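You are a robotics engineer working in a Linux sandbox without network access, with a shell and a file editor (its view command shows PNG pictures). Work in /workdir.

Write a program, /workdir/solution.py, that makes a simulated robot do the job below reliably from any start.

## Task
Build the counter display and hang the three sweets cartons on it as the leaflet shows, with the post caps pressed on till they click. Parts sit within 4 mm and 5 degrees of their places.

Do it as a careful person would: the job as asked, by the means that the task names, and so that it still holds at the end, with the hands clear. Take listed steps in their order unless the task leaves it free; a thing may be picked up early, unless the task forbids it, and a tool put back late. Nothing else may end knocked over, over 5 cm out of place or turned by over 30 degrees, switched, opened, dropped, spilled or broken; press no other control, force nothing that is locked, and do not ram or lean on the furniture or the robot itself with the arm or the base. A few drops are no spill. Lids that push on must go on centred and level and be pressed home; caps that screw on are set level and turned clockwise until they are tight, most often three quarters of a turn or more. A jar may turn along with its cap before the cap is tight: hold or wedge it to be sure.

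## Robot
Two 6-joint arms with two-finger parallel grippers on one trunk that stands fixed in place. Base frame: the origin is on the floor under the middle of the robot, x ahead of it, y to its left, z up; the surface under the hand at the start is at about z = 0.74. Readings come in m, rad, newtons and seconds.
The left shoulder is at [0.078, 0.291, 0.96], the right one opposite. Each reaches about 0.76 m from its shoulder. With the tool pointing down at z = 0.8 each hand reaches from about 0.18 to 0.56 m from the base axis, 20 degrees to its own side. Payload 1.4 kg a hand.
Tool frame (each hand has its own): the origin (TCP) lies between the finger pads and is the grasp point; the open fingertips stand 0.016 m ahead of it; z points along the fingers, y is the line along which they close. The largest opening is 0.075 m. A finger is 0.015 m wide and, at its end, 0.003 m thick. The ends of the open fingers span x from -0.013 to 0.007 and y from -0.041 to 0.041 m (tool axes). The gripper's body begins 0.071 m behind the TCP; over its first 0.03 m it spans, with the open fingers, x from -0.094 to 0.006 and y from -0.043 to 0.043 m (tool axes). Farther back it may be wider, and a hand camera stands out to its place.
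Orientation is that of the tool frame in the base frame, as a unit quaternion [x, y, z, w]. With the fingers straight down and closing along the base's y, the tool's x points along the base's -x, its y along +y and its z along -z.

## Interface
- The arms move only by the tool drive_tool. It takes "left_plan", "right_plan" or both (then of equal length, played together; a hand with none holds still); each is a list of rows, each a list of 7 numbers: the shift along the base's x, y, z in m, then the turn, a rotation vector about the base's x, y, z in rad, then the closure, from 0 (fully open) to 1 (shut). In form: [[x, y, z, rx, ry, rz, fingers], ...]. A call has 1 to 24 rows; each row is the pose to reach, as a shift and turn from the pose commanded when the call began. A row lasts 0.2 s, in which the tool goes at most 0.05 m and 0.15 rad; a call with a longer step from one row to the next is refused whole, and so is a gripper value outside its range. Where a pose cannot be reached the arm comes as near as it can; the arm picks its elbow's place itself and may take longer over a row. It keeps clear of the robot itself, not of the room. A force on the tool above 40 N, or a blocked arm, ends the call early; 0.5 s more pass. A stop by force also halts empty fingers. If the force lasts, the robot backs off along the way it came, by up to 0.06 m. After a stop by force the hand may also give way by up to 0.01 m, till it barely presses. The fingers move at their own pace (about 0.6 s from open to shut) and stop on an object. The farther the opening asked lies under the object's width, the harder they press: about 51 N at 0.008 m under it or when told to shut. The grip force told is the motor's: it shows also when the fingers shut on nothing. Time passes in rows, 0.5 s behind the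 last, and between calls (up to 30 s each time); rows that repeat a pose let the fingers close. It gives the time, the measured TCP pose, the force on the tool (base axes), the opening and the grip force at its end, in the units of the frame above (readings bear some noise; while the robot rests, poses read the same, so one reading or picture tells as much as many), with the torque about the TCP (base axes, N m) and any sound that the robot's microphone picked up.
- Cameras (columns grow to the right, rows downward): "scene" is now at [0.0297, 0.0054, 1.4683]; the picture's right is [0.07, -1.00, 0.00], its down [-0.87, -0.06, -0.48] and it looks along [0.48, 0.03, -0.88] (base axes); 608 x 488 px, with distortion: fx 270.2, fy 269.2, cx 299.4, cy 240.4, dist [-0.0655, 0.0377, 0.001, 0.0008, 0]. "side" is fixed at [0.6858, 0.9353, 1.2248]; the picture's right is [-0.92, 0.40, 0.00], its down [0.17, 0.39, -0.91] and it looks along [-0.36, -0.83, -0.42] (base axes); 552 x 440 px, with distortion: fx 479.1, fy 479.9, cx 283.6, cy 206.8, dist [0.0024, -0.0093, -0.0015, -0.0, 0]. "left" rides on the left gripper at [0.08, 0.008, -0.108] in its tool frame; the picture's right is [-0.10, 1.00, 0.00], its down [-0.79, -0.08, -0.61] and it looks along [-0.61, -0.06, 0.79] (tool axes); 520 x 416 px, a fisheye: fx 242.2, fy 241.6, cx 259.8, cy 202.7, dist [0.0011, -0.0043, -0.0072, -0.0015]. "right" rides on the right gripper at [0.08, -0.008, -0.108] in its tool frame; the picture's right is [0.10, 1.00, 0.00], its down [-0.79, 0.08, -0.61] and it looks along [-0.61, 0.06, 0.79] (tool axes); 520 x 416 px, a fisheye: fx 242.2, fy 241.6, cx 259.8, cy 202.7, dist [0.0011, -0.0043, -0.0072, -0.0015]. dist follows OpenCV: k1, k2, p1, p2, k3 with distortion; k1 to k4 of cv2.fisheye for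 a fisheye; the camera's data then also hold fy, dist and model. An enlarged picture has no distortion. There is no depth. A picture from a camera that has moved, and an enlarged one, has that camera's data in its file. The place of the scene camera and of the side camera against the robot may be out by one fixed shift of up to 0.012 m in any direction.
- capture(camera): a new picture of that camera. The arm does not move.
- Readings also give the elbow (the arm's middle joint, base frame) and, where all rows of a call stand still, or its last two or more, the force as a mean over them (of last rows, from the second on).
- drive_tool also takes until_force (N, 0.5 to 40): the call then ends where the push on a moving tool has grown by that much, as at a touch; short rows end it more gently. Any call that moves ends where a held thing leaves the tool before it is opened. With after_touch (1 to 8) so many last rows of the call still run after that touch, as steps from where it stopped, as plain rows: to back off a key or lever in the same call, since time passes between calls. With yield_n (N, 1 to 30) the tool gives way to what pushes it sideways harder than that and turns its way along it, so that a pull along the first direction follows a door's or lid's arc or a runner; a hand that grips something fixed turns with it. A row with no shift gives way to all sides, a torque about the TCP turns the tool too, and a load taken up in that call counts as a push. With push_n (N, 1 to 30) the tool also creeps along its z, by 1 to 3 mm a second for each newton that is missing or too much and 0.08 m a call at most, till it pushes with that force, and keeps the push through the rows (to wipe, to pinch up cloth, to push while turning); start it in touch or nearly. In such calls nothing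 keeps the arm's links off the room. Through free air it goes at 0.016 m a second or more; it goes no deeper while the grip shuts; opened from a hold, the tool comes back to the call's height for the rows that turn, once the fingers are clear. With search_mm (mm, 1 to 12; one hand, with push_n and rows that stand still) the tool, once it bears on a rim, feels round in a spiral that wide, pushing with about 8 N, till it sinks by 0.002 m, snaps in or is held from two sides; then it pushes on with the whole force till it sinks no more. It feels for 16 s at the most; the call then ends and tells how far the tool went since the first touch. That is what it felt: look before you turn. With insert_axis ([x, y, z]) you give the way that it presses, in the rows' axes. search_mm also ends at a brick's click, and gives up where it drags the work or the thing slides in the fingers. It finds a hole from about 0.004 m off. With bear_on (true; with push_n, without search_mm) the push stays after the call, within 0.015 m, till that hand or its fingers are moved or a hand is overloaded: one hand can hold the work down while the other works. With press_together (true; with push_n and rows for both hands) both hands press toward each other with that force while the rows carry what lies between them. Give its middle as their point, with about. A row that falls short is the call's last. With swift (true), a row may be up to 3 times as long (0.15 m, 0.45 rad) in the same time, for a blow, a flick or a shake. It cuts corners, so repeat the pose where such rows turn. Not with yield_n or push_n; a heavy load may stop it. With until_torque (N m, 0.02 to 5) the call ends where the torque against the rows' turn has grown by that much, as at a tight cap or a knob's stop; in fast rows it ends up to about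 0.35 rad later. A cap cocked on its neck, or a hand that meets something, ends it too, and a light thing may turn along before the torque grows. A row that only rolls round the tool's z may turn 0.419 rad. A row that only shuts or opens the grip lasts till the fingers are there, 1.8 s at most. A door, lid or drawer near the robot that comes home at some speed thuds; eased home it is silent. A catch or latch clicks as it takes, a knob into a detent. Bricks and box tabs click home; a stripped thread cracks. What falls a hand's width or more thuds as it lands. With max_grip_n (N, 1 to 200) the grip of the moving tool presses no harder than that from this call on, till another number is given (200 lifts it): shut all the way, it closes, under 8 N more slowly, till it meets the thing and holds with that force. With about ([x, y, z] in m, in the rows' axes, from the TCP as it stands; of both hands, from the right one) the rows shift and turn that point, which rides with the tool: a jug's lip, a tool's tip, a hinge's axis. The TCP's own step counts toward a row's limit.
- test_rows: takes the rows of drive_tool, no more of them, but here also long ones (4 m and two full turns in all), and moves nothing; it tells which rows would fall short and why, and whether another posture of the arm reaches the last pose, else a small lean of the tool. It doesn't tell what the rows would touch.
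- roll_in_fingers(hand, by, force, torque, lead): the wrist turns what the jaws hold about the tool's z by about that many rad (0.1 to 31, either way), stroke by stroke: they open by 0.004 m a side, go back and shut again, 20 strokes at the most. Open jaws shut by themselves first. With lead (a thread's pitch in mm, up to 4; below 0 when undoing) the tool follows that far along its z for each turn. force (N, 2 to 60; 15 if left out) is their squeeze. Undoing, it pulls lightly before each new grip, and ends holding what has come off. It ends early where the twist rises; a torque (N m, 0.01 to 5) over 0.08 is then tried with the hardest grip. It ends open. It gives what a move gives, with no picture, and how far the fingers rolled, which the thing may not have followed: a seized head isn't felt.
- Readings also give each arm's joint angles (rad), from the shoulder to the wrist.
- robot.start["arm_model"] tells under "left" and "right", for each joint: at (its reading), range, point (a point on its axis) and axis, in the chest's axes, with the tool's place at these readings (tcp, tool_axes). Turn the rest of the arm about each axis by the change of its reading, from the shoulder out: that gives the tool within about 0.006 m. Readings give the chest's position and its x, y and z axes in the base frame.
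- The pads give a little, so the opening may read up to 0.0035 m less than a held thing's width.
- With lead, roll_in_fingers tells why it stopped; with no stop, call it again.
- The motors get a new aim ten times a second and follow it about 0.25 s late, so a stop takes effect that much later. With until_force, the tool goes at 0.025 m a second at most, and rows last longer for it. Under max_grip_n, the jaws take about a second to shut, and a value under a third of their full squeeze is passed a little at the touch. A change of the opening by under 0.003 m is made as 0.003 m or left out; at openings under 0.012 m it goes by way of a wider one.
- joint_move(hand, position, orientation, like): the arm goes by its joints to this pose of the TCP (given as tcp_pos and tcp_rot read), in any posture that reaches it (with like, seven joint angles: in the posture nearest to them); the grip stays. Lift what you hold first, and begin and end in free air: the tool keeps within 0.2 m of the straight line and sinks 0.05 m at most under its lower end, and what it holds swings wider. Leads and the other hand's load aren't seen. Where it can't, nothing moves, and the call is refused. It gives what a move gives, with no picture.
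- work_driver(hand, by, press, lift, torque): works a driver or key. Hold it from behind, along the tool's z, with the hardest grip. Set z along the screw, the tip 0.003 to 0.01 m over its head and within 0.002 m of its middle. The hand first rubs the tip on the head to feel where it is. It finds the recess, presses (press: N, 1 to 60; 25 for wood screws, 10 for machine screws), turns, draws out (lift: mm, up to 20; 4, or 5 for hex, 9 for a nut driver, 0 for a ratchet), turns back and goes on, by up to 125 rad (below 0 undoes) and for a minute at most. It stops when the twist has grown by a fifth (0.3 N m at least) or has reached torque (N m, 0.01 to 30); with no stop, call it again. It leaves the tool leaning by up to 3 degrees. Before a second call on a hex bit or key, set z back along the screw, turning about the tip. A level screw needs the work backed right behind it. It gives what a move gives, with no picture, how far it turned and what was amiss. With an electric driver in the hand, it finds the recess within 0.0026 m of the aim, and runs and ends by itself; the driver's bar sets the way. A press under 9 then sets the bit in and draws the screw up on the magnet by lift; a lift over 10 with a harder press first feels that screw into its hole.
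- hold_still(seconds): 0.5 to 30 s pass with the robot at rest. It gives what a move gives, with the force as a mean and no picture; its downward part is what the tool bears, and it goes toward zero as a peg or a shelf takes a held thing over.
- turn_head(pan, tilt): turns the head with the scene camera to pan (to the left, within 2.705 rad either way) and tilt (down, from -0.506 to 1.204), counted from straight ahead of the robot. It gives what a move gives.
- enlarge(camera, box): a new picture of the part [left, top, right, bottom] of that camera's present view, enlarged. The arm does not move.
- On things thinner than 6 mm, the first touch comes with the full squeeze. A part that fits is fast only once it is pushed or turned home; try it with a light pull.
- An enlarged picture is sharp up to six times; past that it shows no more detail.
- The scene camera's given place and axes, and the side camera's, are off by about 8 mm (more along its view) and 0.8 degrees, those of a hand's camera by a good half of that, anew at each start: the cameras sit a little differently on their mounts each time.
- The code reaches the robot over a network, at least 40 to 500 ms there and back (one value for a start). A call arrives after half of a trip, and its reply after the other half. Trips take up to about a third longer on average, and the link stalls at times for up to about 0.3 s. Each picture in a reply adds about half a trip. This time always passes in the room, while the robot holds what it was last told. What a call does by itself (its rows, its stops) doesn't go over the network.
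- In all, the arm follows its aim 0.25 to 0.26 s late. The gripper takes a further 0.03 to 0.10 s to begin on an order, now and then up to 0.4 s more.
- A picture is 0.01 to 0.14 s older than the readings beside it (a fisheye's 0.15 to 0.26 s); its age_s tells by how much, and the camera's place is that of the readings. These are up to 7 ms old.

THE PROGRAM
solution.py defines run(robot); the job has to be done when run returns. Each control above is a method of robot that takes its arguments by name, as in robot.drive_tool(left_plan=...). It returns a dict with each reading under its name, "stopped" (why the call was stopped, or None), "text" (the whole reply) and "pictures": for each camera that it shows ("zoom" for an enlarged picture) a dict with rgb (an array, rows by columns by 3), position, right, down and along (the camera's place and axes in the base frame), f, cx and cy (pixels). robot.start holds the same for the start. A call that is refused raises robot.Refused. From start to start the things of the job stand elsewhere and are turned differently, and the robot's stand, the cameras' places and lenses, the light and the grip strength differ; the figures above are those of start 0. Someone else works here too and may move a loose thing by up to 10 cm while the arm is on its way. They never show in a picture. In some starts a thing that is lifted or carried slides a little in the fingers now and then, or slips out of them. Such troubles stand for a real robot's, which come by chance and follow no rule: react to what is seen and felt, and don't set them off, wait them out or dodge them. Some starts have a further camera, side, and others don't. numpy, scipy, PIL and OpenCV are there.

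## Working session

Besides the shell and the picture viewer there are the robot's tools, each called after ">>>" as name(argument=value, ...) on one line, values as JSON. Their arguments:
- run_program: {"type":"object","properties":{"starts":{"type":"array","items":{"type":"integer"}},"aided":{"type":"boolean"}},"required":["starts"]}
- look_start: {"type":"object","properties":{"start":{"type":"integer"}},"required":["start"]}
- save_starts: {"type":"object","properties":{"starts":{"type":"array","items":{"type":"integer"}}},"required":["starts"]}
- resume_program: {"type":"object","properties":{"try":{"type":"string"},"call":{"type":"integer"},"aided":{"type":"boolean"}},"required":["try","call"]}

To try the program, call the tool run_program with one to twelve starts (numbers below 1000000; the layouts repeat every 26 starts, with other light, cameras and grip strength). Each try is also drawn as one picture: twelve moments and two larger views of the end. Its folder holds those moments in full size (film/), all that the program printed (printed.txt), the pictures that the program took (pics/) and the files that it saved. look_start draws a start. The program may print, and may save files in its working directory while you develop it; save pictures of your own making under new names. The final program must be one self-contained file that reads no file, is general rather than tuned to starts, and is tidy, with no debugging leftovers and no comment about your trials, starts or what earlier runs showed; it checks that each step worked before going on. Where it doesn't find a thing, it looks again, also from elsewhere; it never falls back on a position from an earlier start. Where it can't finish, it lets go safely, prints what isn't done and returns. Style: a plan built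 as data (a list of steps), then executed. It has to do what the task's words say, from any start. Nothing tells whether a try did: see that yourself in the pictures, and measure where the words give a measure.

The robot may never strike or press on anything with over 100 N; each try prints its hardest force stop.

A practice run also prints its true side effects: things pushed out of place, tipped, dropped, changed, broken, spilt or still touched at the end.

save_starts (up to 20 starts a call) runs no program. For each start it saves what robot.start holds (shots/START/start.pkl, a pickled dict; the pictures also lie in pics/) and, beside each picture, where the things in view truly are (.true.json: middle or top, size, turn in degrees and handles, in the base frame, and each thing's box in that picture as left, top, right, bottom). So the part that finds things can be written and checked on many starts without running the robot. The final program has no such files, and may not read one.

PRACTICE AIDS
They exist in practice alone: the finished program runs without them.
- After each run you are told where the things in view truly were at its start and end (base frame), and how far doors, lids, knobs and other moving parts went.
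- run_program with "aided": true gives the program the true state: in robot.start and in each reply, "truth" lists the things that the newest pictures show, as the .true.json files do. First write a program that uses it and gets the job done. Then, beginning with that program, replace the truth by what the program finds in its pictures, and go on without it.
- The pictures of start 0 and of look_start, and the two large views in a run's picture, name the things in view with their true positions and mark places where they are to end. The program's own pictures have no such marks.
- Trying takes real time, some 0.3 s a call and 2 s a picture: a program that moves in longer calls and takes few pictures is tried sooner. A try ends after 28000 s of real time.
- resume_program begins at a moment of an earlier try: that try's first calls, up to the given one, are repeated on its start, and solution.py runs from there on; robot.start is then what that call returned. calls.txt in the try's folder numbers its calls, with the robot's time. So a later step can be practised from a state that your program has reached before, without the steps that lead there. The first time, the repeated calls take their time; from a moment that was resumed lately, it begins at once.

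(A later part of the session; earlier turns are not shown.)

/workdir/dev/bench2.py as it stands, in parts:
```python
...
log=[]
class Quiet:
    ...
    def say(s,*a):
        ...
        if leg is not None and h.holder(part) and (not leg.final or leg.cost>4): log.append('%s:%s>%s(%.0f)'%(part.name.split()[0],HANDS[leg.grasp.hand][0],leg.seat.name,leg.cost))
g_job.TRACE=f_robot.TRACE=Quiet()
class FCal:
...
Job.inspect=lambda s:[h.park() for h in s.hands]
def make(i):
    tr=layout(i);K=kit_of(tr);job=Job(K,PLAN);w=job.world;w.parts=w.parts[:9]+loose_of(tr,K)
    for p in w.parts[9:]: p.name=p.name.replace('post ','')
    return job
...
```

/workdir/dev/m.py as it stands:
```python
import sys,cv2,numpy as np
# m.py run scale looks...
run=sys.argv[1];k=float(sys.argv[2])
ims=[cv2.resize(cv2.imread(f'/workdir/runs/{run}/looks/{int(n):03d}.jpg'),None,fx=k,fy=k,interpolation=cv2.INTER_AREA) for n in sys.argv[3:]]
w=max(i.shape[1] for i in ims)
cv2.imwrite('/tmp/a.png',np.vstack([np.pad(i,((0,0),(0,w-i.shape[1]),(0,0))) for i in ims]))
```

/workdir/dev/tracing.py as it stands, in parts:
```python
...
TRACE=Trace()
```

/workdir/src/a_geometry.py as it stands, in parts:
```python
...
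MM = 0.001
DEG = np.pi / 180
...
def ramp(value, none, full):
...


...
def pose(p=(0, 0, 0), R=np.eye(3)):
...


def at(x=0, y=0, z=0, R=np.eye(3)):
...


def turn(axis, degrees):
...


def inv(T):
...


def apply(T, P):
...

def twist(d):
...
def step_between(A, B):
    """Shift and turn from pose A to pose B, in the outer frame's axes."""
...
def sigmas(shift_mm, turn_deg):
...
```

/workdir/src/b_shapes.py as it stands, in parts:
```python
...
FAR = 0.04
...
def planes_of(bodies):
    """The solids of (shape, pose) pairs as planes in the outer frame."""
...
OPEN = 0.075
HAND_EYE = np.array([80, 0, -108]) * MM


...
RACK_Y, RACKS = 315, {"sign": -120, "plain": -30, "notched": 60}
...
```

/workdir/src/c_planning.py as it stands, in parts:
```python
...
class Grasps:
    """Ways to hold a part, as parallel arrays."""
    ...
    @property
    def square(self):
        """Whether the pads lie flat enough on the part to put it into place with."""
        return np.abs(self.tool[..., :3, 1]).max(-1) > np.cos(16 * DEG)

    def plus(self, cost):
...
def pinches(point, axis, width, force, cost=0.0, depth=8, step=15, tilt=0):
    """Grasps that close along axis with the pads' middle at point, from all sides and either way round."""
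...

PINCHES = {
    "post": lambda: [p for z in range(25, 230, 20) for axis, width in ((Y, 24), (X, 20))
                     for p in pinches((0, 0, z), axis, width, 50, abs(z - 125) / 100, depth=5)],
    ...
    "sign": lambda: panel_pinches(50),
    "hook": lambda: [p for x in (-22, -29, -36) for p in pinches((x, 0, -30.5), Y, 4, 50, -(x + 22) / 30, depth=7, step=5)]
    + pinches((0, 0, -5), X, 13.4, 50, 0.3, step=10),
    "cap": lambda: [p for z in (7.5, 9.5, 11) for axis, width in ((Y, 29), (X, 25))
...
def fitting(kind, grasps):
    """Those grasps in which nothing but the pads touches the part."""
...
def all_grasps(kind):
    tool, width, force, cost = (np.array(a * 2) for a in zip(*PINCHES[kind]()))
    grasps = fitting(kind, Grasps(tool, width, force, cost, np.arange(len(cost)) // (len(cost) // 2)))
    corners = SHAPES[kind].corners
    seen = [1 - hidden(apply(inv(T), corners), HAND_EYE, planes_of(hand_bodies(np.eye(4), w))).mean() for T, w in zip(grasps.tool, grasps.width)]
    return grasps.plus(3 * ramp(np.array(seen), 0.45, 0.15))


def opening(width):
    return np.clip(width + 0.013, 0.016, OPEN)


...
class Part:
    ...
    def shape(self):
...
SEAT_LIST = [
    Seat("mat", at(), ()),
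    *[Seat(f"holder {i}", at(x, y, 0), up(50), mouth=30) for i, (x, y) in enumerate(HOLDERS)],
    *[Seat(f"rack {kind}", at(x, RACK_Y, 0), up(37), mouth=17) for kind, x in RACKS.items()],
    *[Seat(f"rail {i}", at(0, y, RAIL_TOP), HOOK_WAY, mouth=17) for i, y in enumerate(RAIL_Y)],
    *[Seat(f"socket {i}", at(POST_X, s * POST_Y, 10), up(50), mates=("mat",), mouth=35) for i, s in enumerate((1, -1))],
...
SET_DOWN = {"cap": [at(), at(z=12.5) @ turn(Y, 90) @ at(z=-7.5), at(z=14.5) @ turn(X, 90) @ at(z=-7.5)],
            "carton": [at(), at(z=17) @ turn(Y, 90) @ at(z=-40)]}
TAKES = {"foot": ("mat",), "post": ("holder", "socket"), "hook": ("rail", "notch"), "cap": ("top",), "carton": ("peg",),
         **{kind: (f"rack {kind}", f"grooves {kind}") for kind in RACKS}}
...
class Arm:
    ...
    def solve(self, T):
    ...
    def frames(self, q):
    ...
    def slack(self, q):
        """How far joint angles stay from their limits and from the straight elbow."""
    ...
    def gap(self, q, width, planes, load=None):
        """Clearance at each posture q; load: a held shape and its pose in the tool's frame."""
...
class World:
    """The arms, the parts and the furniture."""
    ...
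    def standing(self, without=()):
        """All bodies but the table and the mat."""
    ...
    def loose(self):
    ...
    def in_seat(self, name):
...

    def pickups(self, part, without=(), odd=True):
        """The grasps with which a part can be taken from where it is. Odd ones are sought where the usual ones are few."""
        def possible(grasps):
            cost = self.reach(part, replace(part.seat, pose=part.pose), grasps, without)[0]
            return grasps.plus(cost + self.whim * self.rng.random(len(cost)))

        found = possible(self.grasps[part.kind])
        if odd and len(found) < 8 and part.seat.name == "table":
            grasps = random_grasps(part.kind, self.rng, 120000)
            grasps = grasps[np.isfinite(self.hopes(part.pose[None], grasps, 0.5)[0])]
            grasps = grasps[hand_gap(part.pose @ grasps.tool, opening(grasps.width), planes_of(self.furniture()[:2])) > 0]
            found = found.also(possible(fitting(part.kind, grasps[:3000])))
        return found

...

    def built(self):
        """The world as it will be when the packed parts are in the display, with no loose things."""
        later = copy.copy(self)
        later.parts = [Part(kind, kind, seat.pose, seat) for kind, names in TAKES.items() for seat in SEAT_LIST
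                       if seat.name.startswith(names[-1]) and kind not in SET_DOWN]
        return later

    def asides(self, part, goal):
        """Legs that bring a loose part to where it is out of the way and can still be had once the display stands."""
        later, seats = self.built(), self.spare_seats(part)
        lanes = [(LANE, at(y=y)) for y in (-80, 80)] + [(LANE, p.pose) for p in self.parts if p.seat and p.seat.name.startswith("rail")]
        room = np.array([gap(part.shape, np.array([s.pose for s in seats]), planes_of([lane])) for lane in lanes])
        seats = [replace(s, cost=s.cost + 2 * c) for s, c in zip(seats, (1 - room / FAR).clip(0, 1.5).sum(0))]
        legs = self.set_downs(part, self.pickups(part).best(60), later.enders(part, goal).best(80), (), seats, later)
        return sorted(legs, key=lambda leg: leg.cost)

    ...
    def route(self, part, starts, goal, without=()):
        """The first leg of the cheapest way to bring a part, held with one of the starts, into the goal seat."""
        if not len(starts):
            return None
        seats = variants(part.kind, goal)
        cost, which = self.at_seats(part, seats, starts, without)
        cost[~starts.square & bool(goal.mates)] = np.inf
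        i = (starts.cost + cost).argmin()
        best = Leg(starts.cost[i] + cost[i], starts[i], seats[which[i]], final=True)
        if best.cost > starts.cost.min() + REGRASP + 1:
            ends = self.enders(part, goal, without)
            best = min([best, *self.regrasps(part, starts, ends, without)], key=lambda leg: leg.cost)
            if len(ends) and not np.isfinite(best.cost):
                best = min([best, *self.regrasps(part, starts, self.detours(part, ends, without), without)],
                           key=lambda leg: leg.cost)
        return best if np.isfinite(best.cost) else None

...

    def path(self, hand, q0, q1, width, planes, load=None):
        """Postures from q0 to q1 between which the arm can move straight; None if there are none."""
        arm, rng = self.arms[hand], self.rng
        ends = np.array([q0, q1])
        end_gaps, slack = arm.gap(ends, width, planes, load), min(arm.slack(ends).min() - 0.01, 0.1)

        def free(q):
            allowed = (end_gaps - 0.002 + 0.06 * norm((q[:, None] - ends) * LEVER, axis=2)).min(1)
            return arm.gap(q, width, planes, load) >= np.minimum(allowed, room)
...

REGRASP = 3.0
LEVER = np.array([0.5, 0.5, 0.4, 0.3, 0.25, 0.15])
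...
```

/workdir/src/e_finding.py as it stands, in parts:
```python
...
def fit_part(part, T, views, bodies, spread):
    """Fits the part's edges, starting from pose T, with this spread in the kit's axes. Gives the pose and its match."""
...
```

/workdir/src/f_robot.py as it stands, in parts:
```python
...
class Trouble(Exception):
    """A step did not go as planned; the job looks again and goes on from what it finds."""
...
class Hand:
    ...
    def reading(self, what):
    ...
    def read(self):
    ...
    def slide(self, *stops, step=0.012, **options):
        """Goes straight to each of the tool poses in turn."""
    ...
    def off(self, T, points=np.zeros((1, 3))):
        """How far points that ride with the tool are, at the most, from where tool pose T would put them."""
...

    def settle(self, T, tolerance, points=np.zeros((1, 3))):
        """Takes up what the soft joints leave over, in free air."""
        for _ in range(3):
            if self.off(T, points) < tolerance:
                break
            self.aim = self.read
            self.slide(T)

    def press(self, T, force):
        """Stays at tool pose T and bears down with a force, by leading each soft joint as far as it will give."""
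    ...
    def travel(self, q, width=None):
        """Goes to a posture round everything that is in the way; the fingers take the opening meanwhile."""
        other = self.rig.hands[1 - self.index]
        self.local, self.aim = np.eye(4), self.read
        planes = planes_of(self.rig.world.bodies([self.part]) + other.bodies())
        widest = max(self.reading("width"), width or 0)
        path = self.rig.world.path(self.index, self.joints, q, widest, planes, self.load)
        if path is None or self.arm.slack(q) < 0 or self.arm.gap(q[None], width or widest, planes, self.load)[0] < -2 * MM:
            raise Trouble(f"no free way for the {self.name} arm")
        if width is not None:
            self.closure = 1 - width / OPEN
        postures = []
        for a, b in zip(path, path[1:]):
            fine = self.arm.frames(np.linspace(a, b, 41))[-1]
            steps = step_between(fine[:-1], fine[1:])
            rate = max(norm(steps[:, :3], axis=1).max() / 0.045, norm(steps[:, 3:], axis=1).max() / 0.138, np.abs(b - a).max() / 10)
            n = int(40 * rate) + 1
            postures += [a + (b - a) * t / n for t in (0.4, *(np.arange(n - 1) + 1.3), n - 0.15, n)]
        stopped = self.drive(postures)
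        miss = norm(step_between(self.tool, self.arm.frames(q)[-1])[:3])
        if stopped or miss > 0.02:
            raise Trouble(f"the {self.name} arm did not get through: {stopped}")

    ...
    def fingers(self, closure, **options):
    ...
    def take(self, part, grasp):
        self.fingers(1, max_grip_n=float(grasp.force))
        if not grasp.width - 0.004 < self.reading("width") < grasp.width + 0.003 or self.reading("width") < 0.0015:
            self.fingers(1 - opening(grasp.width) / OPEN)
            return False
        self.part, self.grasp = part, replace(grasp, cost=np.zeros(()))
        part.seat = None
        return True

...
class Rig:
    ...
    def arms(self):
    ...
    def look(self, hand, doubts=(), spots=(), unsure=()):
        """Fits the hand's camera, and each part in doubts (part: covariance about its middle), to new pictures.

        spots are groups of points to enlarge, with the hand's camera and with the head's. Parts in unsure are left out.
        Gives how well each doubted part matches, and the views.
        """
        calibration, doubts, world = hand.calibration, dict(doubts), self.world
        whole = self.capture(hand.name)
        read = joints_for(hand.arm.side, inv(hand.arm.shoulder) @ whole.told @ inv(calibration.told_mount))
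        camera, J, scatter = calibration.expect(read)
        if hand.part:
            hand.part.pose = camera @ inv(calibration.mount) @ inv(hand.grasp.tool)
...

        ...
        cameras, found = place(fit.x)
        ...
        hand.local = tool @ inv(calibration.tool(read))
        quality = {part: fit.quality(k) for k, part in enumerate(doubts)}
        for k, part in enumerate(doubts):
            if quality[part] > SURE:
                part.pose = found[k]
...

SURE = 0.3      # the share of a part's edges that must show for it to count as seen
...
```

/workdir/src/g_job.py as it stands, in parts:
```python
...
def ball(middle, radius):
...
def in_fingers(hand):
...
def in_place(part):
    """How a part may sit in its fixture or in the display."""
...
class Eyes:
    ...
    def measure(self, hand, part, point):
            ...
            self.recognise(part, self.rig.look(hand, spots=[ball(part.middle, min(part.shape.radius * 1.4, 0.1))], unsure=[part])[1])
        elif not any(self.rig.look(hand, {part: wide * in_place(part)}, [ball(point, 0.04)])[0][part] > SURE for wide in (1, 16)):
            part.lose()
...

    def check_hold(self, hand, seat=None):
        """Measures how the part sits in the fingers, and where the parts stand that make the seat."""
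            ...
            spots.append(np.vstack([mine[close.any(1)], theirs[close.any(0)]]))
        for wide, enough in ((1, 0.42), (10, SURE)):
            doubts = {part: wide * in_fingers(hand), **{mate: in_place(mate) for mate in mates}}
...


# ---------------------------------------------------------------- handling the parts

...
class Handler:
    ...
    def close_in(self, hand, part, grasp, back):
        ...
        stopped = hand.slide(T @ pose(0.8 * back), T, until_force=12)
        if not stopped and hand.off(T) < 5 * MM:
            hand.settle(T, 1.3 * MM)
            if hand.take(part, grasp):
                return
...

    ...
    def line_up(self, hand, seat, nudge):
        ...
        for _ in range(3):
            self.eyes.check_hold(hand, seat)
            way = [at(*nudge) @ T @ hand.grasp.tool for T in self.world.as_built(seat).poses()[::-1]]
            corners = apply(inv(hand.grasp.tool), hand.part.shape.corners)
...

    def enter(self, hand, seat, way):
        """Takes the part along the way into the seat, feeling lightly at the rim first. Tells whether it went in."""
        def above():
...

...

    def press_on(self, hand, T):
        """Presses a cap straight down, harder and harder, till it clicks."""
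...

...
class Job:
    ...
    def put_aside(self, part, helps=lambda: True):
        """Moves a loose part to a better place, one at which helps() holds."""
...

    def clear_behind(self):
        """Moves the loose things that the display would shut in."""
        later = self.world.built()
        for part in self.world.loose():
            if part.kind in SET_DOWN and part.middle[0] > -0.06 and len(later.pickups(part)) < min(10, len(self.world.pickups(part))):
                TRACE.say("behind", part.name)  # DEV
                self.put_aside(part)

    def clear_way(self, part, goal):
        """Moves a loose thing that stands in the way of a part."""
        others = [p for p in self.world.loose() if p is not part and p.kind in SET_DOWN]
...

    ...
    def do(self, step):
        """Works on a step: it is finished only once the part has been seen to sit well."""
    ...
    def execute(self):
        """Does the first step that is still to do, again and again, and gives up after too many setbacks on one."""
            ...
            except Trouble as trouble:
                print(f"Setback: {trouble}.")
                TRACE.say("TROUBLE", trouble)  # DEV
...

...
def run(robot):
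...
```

```bash
cd /workdir; python - <<'E'
s=open('src/c_planning.py').read()
i=s.index("    grasps = fitting(kind, Grasps(tool");j=s.index("def opening(")
s=s[:i]+"    return fitting(kind, Grasps(tool, width, force, cost, np.arange(len(cost)) // (len(cost) // 2)))\n\n\n"+s[j:]
s=s.replace('''    "hook": lambda: [p for x in (-22, -29, -36) for p in pinches((x, 0, -30.5), Y, 4, 50, -(x + 22) / 30, depth=7, step=5)]
    + pinches((0, 0, -5), X, 13.4, 50, 0.3, step=10),''','''    "hook": hook_pinches,''')
s=s.replace('''PINCHES = {
''','''def hook_pinches():
    """By the peg, best at a slant from which the hand's camera still sees the hook's plate, or by the top."""
    by_peg = [p for x in (-22, -29, -36) for p in pinches((x, 0, -30.5), Y, 4, 50, -(x + 22) / 30, depth=7, step=5)]
    return [(T, width, force, cost + 3 * ramp(T[0, 2], 0.68, 0.45)) for T, width, force, cost in by_peg] + pinches((0, 0, -5), X, 13.4, 50, 0.3, step=10)


PINCHES = {
''')
i=s.index("    def built(self):");j=s.index("    def asides(")
s=s[:i]+'''    def built(self, kinds=("post", "hook", *RACKS)):
        """The world as it will be when the parts of these kinds are in the display, with no loose things."""
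        later = copy.copy(self)
        later.parts = [p for p in self.parts if p.kind not in (*kinds, *SET_DOWN)]
        later.parts += [Part(kind, kind, seat.pose, seat) for kind in kinds for seat in SEAT_LIST if seat.name.startswith(TAKES[kind][-1])]
        return later

    def hardship(self, part):
        """How hard a part is to pick up: the mean cost of the few best grasps."""
        return np.sort(np.r_[self.pickups(part).cost, [9] * 6])[:6].mean()

'''+s[j:]
s=s.replace("def pickups(self, part, without=(), odd=True):","def pickups(self, part, without=()):").replace("if odd and len(found) < 8","if len(found) < 8")
open('src/c_planning.py','w').write(s)
b=open('src/b_shapes.py').read();b=b.replace("HAND_EYE = np.array([80, 0, -108]) * MM\n","");open('src/b_shapes.py','w').write(b)

f=open('src/f_robot.py').read()
f=f.replace('''        if not grasp.width - 0.004 < self.reading("width") < grasp.width + 0.003 or self.reading("width") < 0.0015:
            self.fingers(1 - opening(grasp.width) / OPEN)
            return False
        self.part, self.grasp = part, replace(grasp, cost=np.zeros(()))
''','''        width, least = self.reading("width"), grasp.width - 4 * MM if grasp.cost < ODD or not grasp.width > 0.01 else 0.6 * grasp.width
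        if not max(least, 1.5 * MM) < width < grasp.width + 3 * MM:
            self.fingers(1 - opening(grasp.width) / OPEN)
            return False
        self.part, self.grasp = part, replace(grasp, cost=np.zeros(()), width=np.minimum(grasp.width, width + 2 * MM))
''').replace('''width, least = self.reading("width"), grasp.width - 4 * MM if grasp.cost < ODD or not grasp.width > 0.01 else 0.6 * grasp.width
''','''width, least = self.reading("width"), grasp.width * (1 - grasp.skew) - 4 * MM
''')
f=f.replace('''        quality = {part: fit.quality(k) for k, part in enumerate(doubts)}
        for k, part in enumerate(doubts):
            if quality[part] > SURE:''','''        quality = {part: fit.quality(k) if (fit.owner == k).sum() >= 10 else np.nan for k, part in enumerate(doubts)}
        for k, part in enumerate(doubts):
            if quality[part] > SURE:''').replace("Gives how well each doubted part matches, and the views.","Gives how well each doubted part matches (nan if it is out of sight), and the views.")
open('src/f_robot.py','w').write(f)
s=open('src/c_planning.py').read()
s=s.replace('''    def square(self):
        """Whether the pads lie flat enough on the part to put it into place with."""
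        return np.abs(self.tool[..., :3, 1]).max(-1) > np.cos(16 * DEG)
''','''    def skew(self):
        """The angle between the pads and the faces of the part that they hold."""
        return np.arccos(np.abs(self.tool[..., :3, 1]).max(-1).clip(0, 1))
''').replace("cost[~starts.square & bool(goal.mates)] = np.inf","cost[(starts.skew > 16 * DEG) & bool(goal.mates)] = np.inf")
open('src/c_planning.py','w').write(s)

g=open('src/g_job.py').read()
i=g.index("        for wide, enough in ((1, 0.42)");j=g.index("# ---------------------------------------------------------------- handling the parts")
g=g[:i]+'''        for wide, enough in ((1, 0.42), (10, 0.36), (1, SURE)):
            doubts = {part: wide * in_fingers(hand), **{mate: in_place(mate) for mate in mates}}
            quality, views = self.rig.look(hand, doubts, spots or [mine[::7]])
            if not quality[part] < enough:
                return
            if wide > 1:
                self.seek_in_hand(hand, views)
        raise Trouble(f"the {part.name} is not to be made out in the {hand.name} hand")

    def seek_in_hand(self, hand, views):
        """Finds a part that has slid or swung far in the fingers, or has turned flat to the pads."""
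        part, grasp, tool = hand.part, hand.grasp.tool, hand.tool
        closing = grasp[:3, 1]
        flat = Rotation.align_vectors([np.sign(closing) * (np.abs(closing) == np.abs(closing).max())], [closing])[0].as_matrix()
        holds = [grasp, pose(grasp[:3, 3], flat @ grasp[:3, :3])][:1 + (hand.grasp.skew > 4 * DEG)]
        moves = [at(x, 0, z + 8) @ turn(Y, a) @ at(z=-8) for a in (0, -15, 15, -30, 30, -50, 50, -75, 75)
                 for x, z in ((0, 0), (12, 0), (-12, 0), (0, 12))[:4 if abs(a) < 20 else 1]]
        bodies = self.world.standing([part])
        fits = [fit_part(part, tool @ move @ inv(hold), views, bodies, sigmas(4, 5)) for hold in holds for move in moves]
        T, match = max(fits, key=lambda fit: fit[1])
        TRACE.say("seek in hand", round(match, 2), (step_between(part.pose, T) / sigmas(1, 1)).round())  # DEV
        if match > 0.4:
            part.pose, hand.grasp = T, replace(hand.grasp, tool=inv(T) @ tool)


'''+g[j:]
g=g.replace('''        elif not any(self.rig.look(hand, {part: wide * in_place(part)}, [ball(point, 0.04)])[0][part] > SURE for wide in (1, 16)):''',
'''        elif all(self.rig.look(hand, {part: wide * in_place(part)}, [ball(point, 0.04)])[0][part] < SURE for wide in (1, 16)):''')
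g=g.replace('''        if not stopped and hand.off(T) < 5 * MM:
            hand.settle(T, 1.3 * MM)
''','''        if hand.off(T) < 5 * MM:
            if not stopped:
                hand.settle(T, 1.3 * MM)
''')
i=g.index("    def enter(self");j=g.index("    def press_on(")
g=g[:i]+'''    def pass_rim(self, hand, seat, way):
        """Lowers the part a little past the seat's rim. While it catches there, it is rubbed round in wider circles."""
        depth = min(12, seat.mouth + 1)
        T = at(z=seat.mouth - depth) @ way[-1]
        middle = pose(apply(T @ inv(hand.grasp.tool), hand.part.shape.centre))
        hand.slide(*way[1:-1], T, step=0.008)
        for radius in (2.5, 5, None):
            sunk = depth - hand.above(T) / MM
            TRACE.say("probe", round(sunk, 1))  # DEV
            if sunk > min(6, seat.mouth / 2.5) or not radius:
                return bool(sunk > min(6, seat.mouth / 2.5))
            hand.slide(*[middle @ at(radius * np.cos(a), radius * np.sin(a)) @ turn(Z, 0.4 * radius * np.cos(3 * a)) @ inv(middle) @ T
                         for a in np.arange(9) * np.pi / 4], T)

    def enter(self, hand, seat, way):
        """Takes the part along the way into the seat. Tells whether it went in."""
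        if seat.mouth:
            if not self.pass_rim(hand, seat, way):
                return False
        elif len(way) > 2:
            if hand.slide(*way[1:-1], until_force=6) or hand.off(way[-2]) > 6 * MM:
                return False
            hand.settle(way[-2], 1.3 * MM)
        if seat.name.startswith("top"):
            return self.press_on(hand, way[-1])
        stopped = hand.slide(way[-1], until_force=10)
        for force in (2, 5):
            if not stopped and hand.above(way[-1]) > 2.5 * MM:
                hand.press(way[-1], force)
        TRACE.say("entered", round(hand.above(way[-1]) / MM, 1))  # DEV
        return hand.above(way[-1]) < (4 * MM if seat.name != "table" else 0.015)

'''+g[j:]
g=g.replace('''            self.eyes.check_hold(hand, seat)
            way =''','''            if seat.name != "table":
                self.eyes.check_hold(hand, seat)
            way =''')
i=g.index("    def clear_behind(");j=g.index("    def clear_way(")
g=g[:i]+'''    def clear_behind(self):
        """Moves the loose things that the display would shut in, each when it is easiest to get at."""
        for part in self.world.loose():
            if part.kind in SET_DOWN and part.middle[0] > -0.06 and (later := self.world.built().hardship(part)) > 2.8:
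                now, soon = self.world.hardship(part), self.world.built(["post"]).hardship(part)
                TRACE.say("behind", part.name, "%.1f %.1f %.1f" % (now, soon, later))  # DEV
                if now < later - 0.7 and (now < soon + 0.3 or all(self.world.in_seat(f"socket {i}") for i in (0, 1))):
                    self.put_aside(part)

'''+g[j:]
open('src/g_job.py','w').write(g)
f=open('src/f_robot.py').read()
f=f.replace('''    def settle(self, T''','''    def above(self, T):
        """How far the held part's corners are, at the most, above where tool pose T would put them."""
        return apply((self.tool - T) @ inv(self.grasp.tool), self.part.shape.corners)[:, 2].max()

    def settle(self, T''')
open('src/f_robot.py','w').write(f)
E
sed -i 's/print(f"Setback: {trouble}.")/print(f"Setback: {trouble}.")/' src/g_job.py; cd dev; sed -i "s/^g_job.TRACE=f_robot/g_job.print=lambda *a:None\ng_job.TRACE=f_robot/" bench2.py; (timeout 560 python bench2.py 2 3 7 14 21 > /tmp/b1.txt 2>&1 &) ; timeout 560 python bench2.py 17 19 10 18 6 > /tmp/b2.txt 2>&1; cat /tmp/b1.txt /tmp/b2.txt | cut -c1-420
```

```text
2 (0.515 0.08) 27s rows 502s <behind yellow sweets carton 9.0 4.0 4.1> <behind yellow sweets carton 8.6 4.0 3.9> <behind yellow sweets carton 3.9 3.9 3.8> plain:l>air(8) hook:r>air(8) sign:l>air(8) <blocker pink sweets carton> pink:r>table(6) <blocker pink sweets carton> pink:r>table(6) yellow:r>table(9) 
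3 (0.515 0.08) 13s rows 459s <behind cap 9.0 7.3 7.9> <behind cap 8.5 7.8 6.8> <behind cap 9.0 8.5 7.9> plain:l>air(7) hook:r>rail 0(6) sign:l>air(7) cap:r>top 1(7) red:r>table(6) 
7 (0.415 0.08) 26s rows 433s <behind cap 9.0 5.0 4.1> <behind cap 5.1 4.4 4.2> <behind cap 4.0 4.0 4.0> plain:l>air(7) hook:r>notch 2(5) cap:r>table(10) red:r>table(7) 
14 (0.415 0.03) 19s rows 456s <behind cap 4.0 6.0 9.0> cap:r>table(9) plain:l>air(7) hook:r>notch 1(6) red:r>table(6) 
21 (0.465 -0.07) 11s rows 473s plain:l>air(8) hook:r>rail 0(7) sign:l>air(8) cap:l>table(7) 
17 (0.465 0.03) 290s rows 437s <behind pink sweets carton 9.0 2.9 2.8> <behind pink sweets carton 7.3 2.8 3.0> <behind pink sweets carton 3.0 2.9 3.0> plain:l>air(7) sign:l>air(8) cap:r>table(7) cap:r>table(7) pink:r>table(8) <TROUBLE no free way for the right arm> pink:r>table(6) <TROUBLE no free way for the right arm> pink:r>table(6) <TROUBLE no free way for the right arm> pink:r>table(6) <TROUBLE no free way for t
19 (0.365 0.13) 31s rows 468s <behind cap 1.1 1.6 5.8> cap:l>table(7) plain:l>air(8) yellow:r>table(7) pink:r>table(7) 
10 (0.465 0.03) 24s rows 459s <behind yellow sweets carton 3.1 3.2 3.2> <behind yellow sweets carton 1.7 3.3 3.2> yellow:r>table(7) plain:l>air(7) sign:l>air(7) cap:l>table(7) cap:r>top 1(7) 
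18 (0.415 0.08) 9s rows 485s plain:l>air(7) hook:r>notch 2(9) hook:r>notch 2(5) cap:l>table(7) red:r>table(7) 
6 (0.415 0.08) 45s rows 478s <behind cap 2.3 4.9 5.0> cap:r>table(7) plain:l>air(7) hook:r>notch 2(5) cap:l>table(7) red:r>table(6) yellow:r>table(7) 
```

```bash
cd /workdir/dev; cat > b8.py <<'E'
from bench2 import *
import pickle
job=make(int(sys.argv[1]));w=job.world
old=World.path
def path(s,hand,q0,q1,width,planes,load=None):
    t=time.time();r=old(s,hand,q0,q1,width,planes,load);arm=s.arms[hand]
    if time.time()-t>2 or r is None: print('path %.1fs'%(time.time()-t),r is not None,q0.round(2),q1.round(2),arm.slack(np.array([q0,q1])).round(3),arm.gap(np.array([q0,q1]),width,planes,load).round(4),(1000*arm.frames(q0)[-1][:3,3]).round(),(1000*arm.frames(q1)[-1][:3,3]).round(),load is not None,flush=True)
    if r is None: pickle.dump((s,hand,q0,q1,width,planes,load),open('/tmp/path.pkl','wb'));sys.exit()
    return r
World.path=path
job.execute();print(*log)
E
python b8.py 17; cat > b9.py <<'E'
from bench2 import *
import pickle
w,hand,q0,q1,width,planes,load=pickle.load(open('/tmp/path.pkl','rb'));arm=w.arms[hand]
names=['table','mat','stands','room','trunk']+[p.name for p in w.parts]
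for q in (q0,q1):
    b=arm.bodies(q[None],width)
    if load: b.append((load[0],b[4][1]@load[1]))
    for k,(sh,T) in enumerate(b):
        d=[(round(1000*float(gap(sh,T,planes_of([x]))[0])),n) for x,n in zip(w.bodies(),names)]
        print(k,[x for x in sorted(d)[:3] if x[0]<20])
    print()
E
python b9.py
```

```text
path 2.3s True [-0.    0.52  2.01 -0.1   2.13  0.55] [1.03 0.69 1.44 0.46 2.29 0.82] [0.585 0.55 ] [0.0226 0.018 ] [  54. -400.   78.] [-66.  70. 131.] True
path 34.0s False [0.08 1.16 0.85 0.44 1.63 0.06] [ 0.9   0.51  2.   -0.03  1.32 -0.3 ] [0.254 0.602] [0.035 0.035] [ 223. -283.   56.] [-144.   44.   65.] True
0 [(-6, 'trunk')]
1 []
2 []
3 []
4 []
5 [(0, 'pink sweets carton')]
6 [(6, 'pink sweets carton')]
7 [(0, 'pink sweets carton')]
8 [(6, 'pink sweets carton')]
9 [(0, 'pink sweets carton')]

0 [(-6, 'trunk')]
1 []
2 []
3 []
4 []
5 []
6 []
7 []
8 []
9 []
```

```bash
cd /workdir; python - <<'E'
s=open('src/c_planning.py').read()
i=s.index("    def path(self, hand");j=s.index("REGRASP = 3.0")
s=s[:i].rstrip()+'''


# ---------------------------------------------------------------- finding ways

class Wayfinder:
    """Finds postures between which an arm can move straight, by growing a tree of ways from either end."""

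    def __init__(self, arm, rng, ends, clearance):
        self.arm, self.rng, self.ends, self.clearance = arm, rng, np.array(ends), clearance
        self.end_gaps = clearance(self.ends)
        self.slack = min(arm.slack(self.ends).min() - 0.01, 0.1)
        self.room = FAR / 2

    def advance(self, a, b):
        """The share of each straight way from a to b that is free. Near the ends, less room will do."""
        count = (norm((b - a) * LEVER, axis=1) / 0.01).astype(int) + 1
        owner = np.repeat(np.arange(len(b)), count)
        steps = np.arange(len(owner)) - np.repeat(np.cumsum(count) - count, count)
        q = b[owner] - (1 - (steps + 1) / count[owner])[:, None] * (b - a)[owner]
        needed = (self.end_gaps - 0.002 + 0.06 * norm((q[:, None] - self.ends) * LEVER, axis=2)).min(1)
        blocked, share = self.clearance(q) < np.minimum(needed, self.room), np.ones(len(b))
        np.minimum.at(share, owner[blocked], (steps / count[owner])[blocked])
        return share

    def aims(self, tree, n=24):
        """Random postures: some a little back, up or aside from the tree's tips, some round the straight way."""
        rng, tips = self.rng, np.array([tree[k][-1] for k in self.rng.integers(len(tree), size=n)])
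        T, moves = self.arm.frames(tips)[-1], rng.normal(size=(n, 6)) * sigmas(50, 10) * rng.random((n, 1))
        moves[:, :3] += rng.uniform(-0.08, 0.16, (n, 1)).clip(0) * T[:, 2, :3] - rng.uniform(-0.08, 0.16, (n, 1)).clip(0) * Z
        wide = self.ends[0] + rng.uniform(-0.2, 1.2, (n, 1)) * np.diff(self.ends, axis=0) + rng.normal(size=(n, 6)) * rng.uniform(0.05, 0.7, (n, 1))
        aims = np.vstack([self.arm.solve(T @ twist(moves)), wide])
        return aims[self.arm.slack(aims) > self.slack]

    def grow(self, tree, aims, most):
        """Lengthens the ways of a tree toward the aims. Gives those that got there, by the aim's index."""
        tips = np.array([way[-1] for way in tree])
        distance = norm((aims[:, None] - tips) * LEVER, axis=2)
        nearest, far = distance.argmin(1), distance.min(1) + 1e-9
        a, limit = tips[nearest], np.minimum(1, most / far)
        share = limit * self.advance(a, a + limit[:, None] * (aims - a))
        ways = [tree[k] + [q] for k, q in zip(nearest, a + share[:, None] * (aims - a))]
        tree += [way for way, gained in zip(ways, share * far) if gained > 0.012]
        return {k: ways[k] for k in np.flatnonzero(share == 1)}

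    def shortened(self, way):
        """The way with its corners cut, and in the opposite direction."""
        points = np.vstack([np.linspace(a, b, int(norm((b - a) * LEVER) / 0.06) + 2)[1:] for a, b in zip(way, way[1:])])
        short = [way[0]]
        while len(points):
            k = np.flatnonzero(self.advance(short[-1], points) == 1).max(initial=0)
            short, points = [points[k]] + short[::-1], points[k + 1:]
            short.reverse()
        return short[::-1]

    def find(self):
        trees = [[self.ends[0]]], [[self.ends[1]]]
        for k, room in enumerate(np.linspace(0.027, 0.004, 40)):
            self.room = min(room, FAR / 2)
            if self.advance(self.ends[0], self.ends[1:])[0] == 1:
                return self.ends
            tree, other = trees[k % 2], trees[1 - k % 2]
            old = len(tree)
            self.grow(tree, self.aims(tree), 0.25)
            fresh = tree[old:] or tree[:1]
            ways = [fresh[i] + way[-2::-1] for i, way in self.grow(other, np.array([way[-1] for way in fresh]), np.inf).items()]
            if ways:
                way = min(ways, key=lambda way: norm(np.diff(way, axis=0) * LEVER, axis=1).sum())
                return self.shortened(self.shortened(way[::-1] if k % 2 else way))
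        return None


'''+s[j:]
s=s.replace('''            short, points = [points[k]] + short[::-1], points[k + 1:]
            short.reverse()
''','''            short, points = short + [points[k]], points[k + 1:]
''')
open('src/c_planning.py','w').write(s)
f=open('src/f_robot.py').read()
f=f.replace("path = self.rig.world.path(self.index, self.joints, q, widest, planes, self.load)","path = Wayfinder(self.arm, self.rig.world.rng, (self.joints, q), lambda q: self.arm.gap(q, widest, planes, self.load)).find()")
open('src/f_robot.py','w').write(f)
b=open('dev/bench2.py').read()
b=b.replace("def make(i):","""_find=Wayfinder.find
def find(s):
    t=time.time();r=_find(s)
    if s.room<.0199 or time.time()-t>4: log.append('<path %.0fs room %.0f n%s>'%(time.time()-t,s.room*1e3,r is not None and len(r)))
    return r
Wayfinder.find=find
def make(i):""")
open('dev/bench2.py','w').write(b)
E
cd dev; (timeout 560 python bench2.py 0 1 2 3 4 5 6 7 8 9 10 11 12 > /tmp/b1.txt 2>&1 &) ; timeout 560 python bench2.py 17 13 14 15 16 18 19 20 21 22 23 24 25 > /tmp/b2.txt 2>&1; sleep 20; cat /tmp/b1.txt /tmp/b2.txt | sed 's/ sweets carton//g; s/<behind[^>]*> //g; s/plain:l>air([0-9]) //; s/sign:.>air([0-9]) //' | cut -c1-250
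```

```text
0 (0.415 0.08) 54s rows 414s cap:l>table(7) hook:r>notch 1(5) hook:r>notch 2(5) cap:l>top 0(6) pink:r>table(7) <path 7s room 20 n4> 
1 (0.465 0.08) 41s rows 402s <path 7s room 18 n5> cap:r>top 1(4) <path 4s room 20 n6> <path 5s room 20 n4> 
2 (0.515 0.08) 82s rows 486s <path 2s room 18 n3> hook:r>air(8) <blocker pink> pink:r>table(6) cap:r>table(12) <path 6s room 20 n4> yellow:r>table(9) <path 8s room 20 n5> <path 9s room 20 n3> <path 9s room 20 n4> <path 5s room 20 n3> 
3 (0.515 0.08) 88s rows 492s <path 6s room 20 n5> hook:r>rail 0(6) <path 6s room 20 n3> <blocker yellow> yellow:r>table(5) <blocker pink> pink:r>table(5) <blocker pink> pink:r>table(6) cap:r>top 1(8) red:r>table(6) 
4 (0.415 -0.07) 63s rows 413s <path 8s room 20 n6> <path 5s room 20 n3> <path 8s room 20 n5> <path 4s room 20 n5> yellow:r>table(7) <path 7s room 20 n6> 
5 (0.415 0.08) 60s rows 430s <path 8s room 20 n6> <path 5s room 20 n4> hook:r>notch 2(5) cap:l>table(7) <path 9s room 16 n5> red:r>table(6) 
6 (0.415 0.08) 63s rows 472s cap:r>table(7) hook:r>notch 2(5) cap:l>table(7) red:r>table(7) <path 6s room 20 n3> <path 4s room 20 n4> yellow:l>table(7) 
7 (0.415 0.08) 69s rows 421s <path 6s room 20 n4> hook:r>notch 2(5) cap:r>table(10) red:l>table(6) 
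17 (0.465 0.03) 68s rows 478s cap:r>table(7) cap:r>table(7) pink:r>table(8) <path 5s room 20 n4> <path 6s room 20 n4> 
13 (0.465 -0.02) 50s rows 471s hook:r>rail 0(7) cap:r>table(7) <path 6s room 20 n4> pink:r>table(6) <path 10s room 18 n4> 
14 (0.415 0.03) 81s rows 428s cap:r>table(9) hook:r>notch 1(6) red:r>table(6) <path 5s room 20 n4> <path 15s room 20 n6> <path 7s room 20 n7> <path 9s room 20 n3> 
15 (0.465 0.13) 54s rows 458s cap:l>table(8) <path 5s room 20 n3> <path 7s room 20 n5> pink:r>table(6) <path 5s room 20 n4> 
16 (0.415 0.03) 54s rows 442s hook:r>rail 0(6) <path 6s room 20 n6> <path 7s room 20 n5> pink:r>table(6) <path 5s room 20 n4> 
18 (0.415 0.08) 68s rows 470s hook:r>notch 2(9) hook:r>notch 2(5) cap:l>table(7) <path 7s room 20 n4> red:r>table(6) <path 8s room 20 n5> <path 6s room 20 n4> <path 4s room 20 n4> 
19 (0.365 0.13) 69s rows 463s cap:l>table(7) <path 7s room 20 n5> <path 8s room 17 n5> <path 8s room 20 n5> yellow:r>table(7) <path 5s room 20 n6> <path 6s room 20 n3> pink:l>table(7) 
20 (0.465 0.03) 58s rows 447s <path 4s room 20 n4> hook:r>rail 0(7) <path 5s room 20 n5> red:l>table(6) <path 10s room 20 n5> 
21 (0.465 -0.07) 33s rows 436s hook:r>rail 0(7) cap:l>table(7) <path 4s room 20 n4> <path 4s room 20 n3> 
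Still running in the background as job /tmp/bash_jobs.1000/d90ec5c2eef6 (pid 4198).
```

```bash
cd /workdir; tail -n 4 /tmp/b2.txt | sed 's/ sweets carton//g; s/<behind[^>]*> //g; s/<path[^>]*> //g' | cut -c1-250; tail -n 4 /tmp/b1.txt | sed 's/ sweets carton//g; s/<behind[^>]*> //g; s/<path[^>]*> //g' | cut -c1-250;  python - <<'E'
s=open('src/c_planning.py').read()
i=s.index("    def advance(self");j=s.index("    def aims(self")
s=s[:i]+'''    def advance(self, a, b, partly=False):
        """The share of each straight way from a to b that is free, or 0 unless partly. Near the ends, less room will do."""
        count = (norm((b - a) * LEVER, axis=1) / 0.012).astype(int) + 1
        owner = np.repeat(np.arange(len(b)), count)
        steps = np.arange(len(owner)) - np.repeat(np.cumsum(count) - count, count)
        q = b[owner] - (1 - (steps + 1) / count[owner])[:, None] * (b - a)[owner]
        needed = (self.end_gaps - 0.002 + 0.06 * norm((q[:, None] - self.ends) * LEVER, axis=2)).min(1).clip(None, self.room)
        free = count.copy()
        for batch in (steps % 9 == 5, (steps % 3 == 2) & (steps % 9 != 5), steps % 3 != 2):
            k = np.flatnonzero(batch & (steps < free[owner]))
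            k = k[self.clearance(q[k]) < needed[k]]
            np.minimum.at(free, owner[k], steps[k] * partly)
        return free / count

'''+s[j:]
s=s.replace("share = limit * self.advance(a, a + limit[:, None] * (aims - a))","share = limit * self.advance(a, a + limit[:, None] * (aims - a), partly=True)")
s=s.replace('''            k = np.flatnonzero(self.advance(short[-1], points) == 1).max(initial=0)
''','''            farthest_first = np.array_split(np.arange(len(points))[::-1], len(points) // 5 + 1)
            k = next((k for some in farthest_first for k in some[self.advance(short[-1], points[some]) == 1]), 0)
''')
s=s.replace("def aims(self, tree, n=24)","def aims(self, tree, n=14)")
open('src/c_planning.py','w').write(s)
E
cd dev; python -c "
import cProfile,pstats,sys
sys.argv=['x']
from bench2 import *
job=make(14)
cProfile.run('job.execute()','/tmp/prof');print(*log)
pstats.Stats('/tmp/prof').sort_stats('cumtime').print_stats(14)" | cut -c1-200 | grep -v '^$' | tail -19
```

```text
18 (0.415 0.08) 68s rows 470s plain:l>air(7) hook:r>notch 2(9) hook:r>notch 2(5) cap:l>table(7) red:r>table(6) 
19 (0.365 0.13) 69s rows 463s cap:l>table(7) plain:l>air(8) yellow:r>table(7) pink:l>table(7) 
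20 (0.465 0.03) 58s rows 447s plain:l>air(6) hook:r>rail 0(7) sign:l>air(7) red:l>table(6) 
21 (0.465 -0.07) 33s rows 436s plain:l>air(8) hook:r>rail 0(7) sign:r>air(8) cap:l>table(7) 
4 (0.415 -0.07) 63s rows 413s plain:l>air(7) yellow:r>table(7) 
5 (0.415 0.08) 60s rows 430s plain:l>air(6) hook:r>notch 2(5) cap:l>table(7) red:r>table(6) 
6 (0.415 0.08) 63s rows 472s cap:r>table(7) plain:l>air(7) hook:r>notch 2(5) cap:l>table(7) red:r>table(7) yellow:l>table(7) 
7 (0.415 0.08) 69s rows 421s plain:l>air(7) hook:r>notch 2(5) cap:r>table(10) red:l>table(6) 
Fri Dec 25 08:19:06 2026    /tmp/prof
         2508270 function calls (2507314 primitive calls) in 6.865 seconds
   Ordered by: cumulative time
   List reduced from 357 to 14 due to restriction <14>
   ncalls  tottime  percall  cumtime  percall filename:lineno(function)
        1    0.000    0.000    6.866    6.866 {built-in method builtins.exec}
        1    0.000    0.000    6.866    6.866 <string>:1(<module>)
        1    0.001    0.001    6.866    6.866 /workdir/src/g_job.py:473(execute)
       26    0.000    0.000    6.781    0.261 /workdir/src/g_job.py:430(do)
     3162    0.046    0.000    3.868    0.001 /workdir/src/c_planning.py:255(gap)
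    26804    1.595    0.000    3.646    0.000 /workdir/src/b_shapes.py:106(gap)
       14    0.000    0.000    2.801    0.200 /workdir/src/g_job.py:305(bring)
       40    0.006    0.000    2.539    0.063 /workdir/src/f_robot.py:104(travel)
        3    0.000    0.000    2.411    0.804 /workdir/src/g_job.py:397(clear_behind)
       40    0.001    0.000    2.393    0.060 /workdir/dev/bench2.py:39(find)
       40    0.003    0.000    2.392    0.060 /workdir/src/c_planning.py:602(find)
      703    0.070    0.000    2.288    0.003 /workdir/src/c_planning.py:558(advance)
       32    0.000    0.000    2.223    0.069 /workdir/src/f_robot.py:127(travel_to)
      215    0.029    0.000    2.219    0.010 /workdir/src/c_planning.py:323(reach)
```

```bash
cd /workdir/dev; (OMP_NUM_THREADS=1 timeout 1500 python bench2.py $(seq 0 25) > /tmp/b1.txt 2>&1 &)
```

```text
(no output)
```

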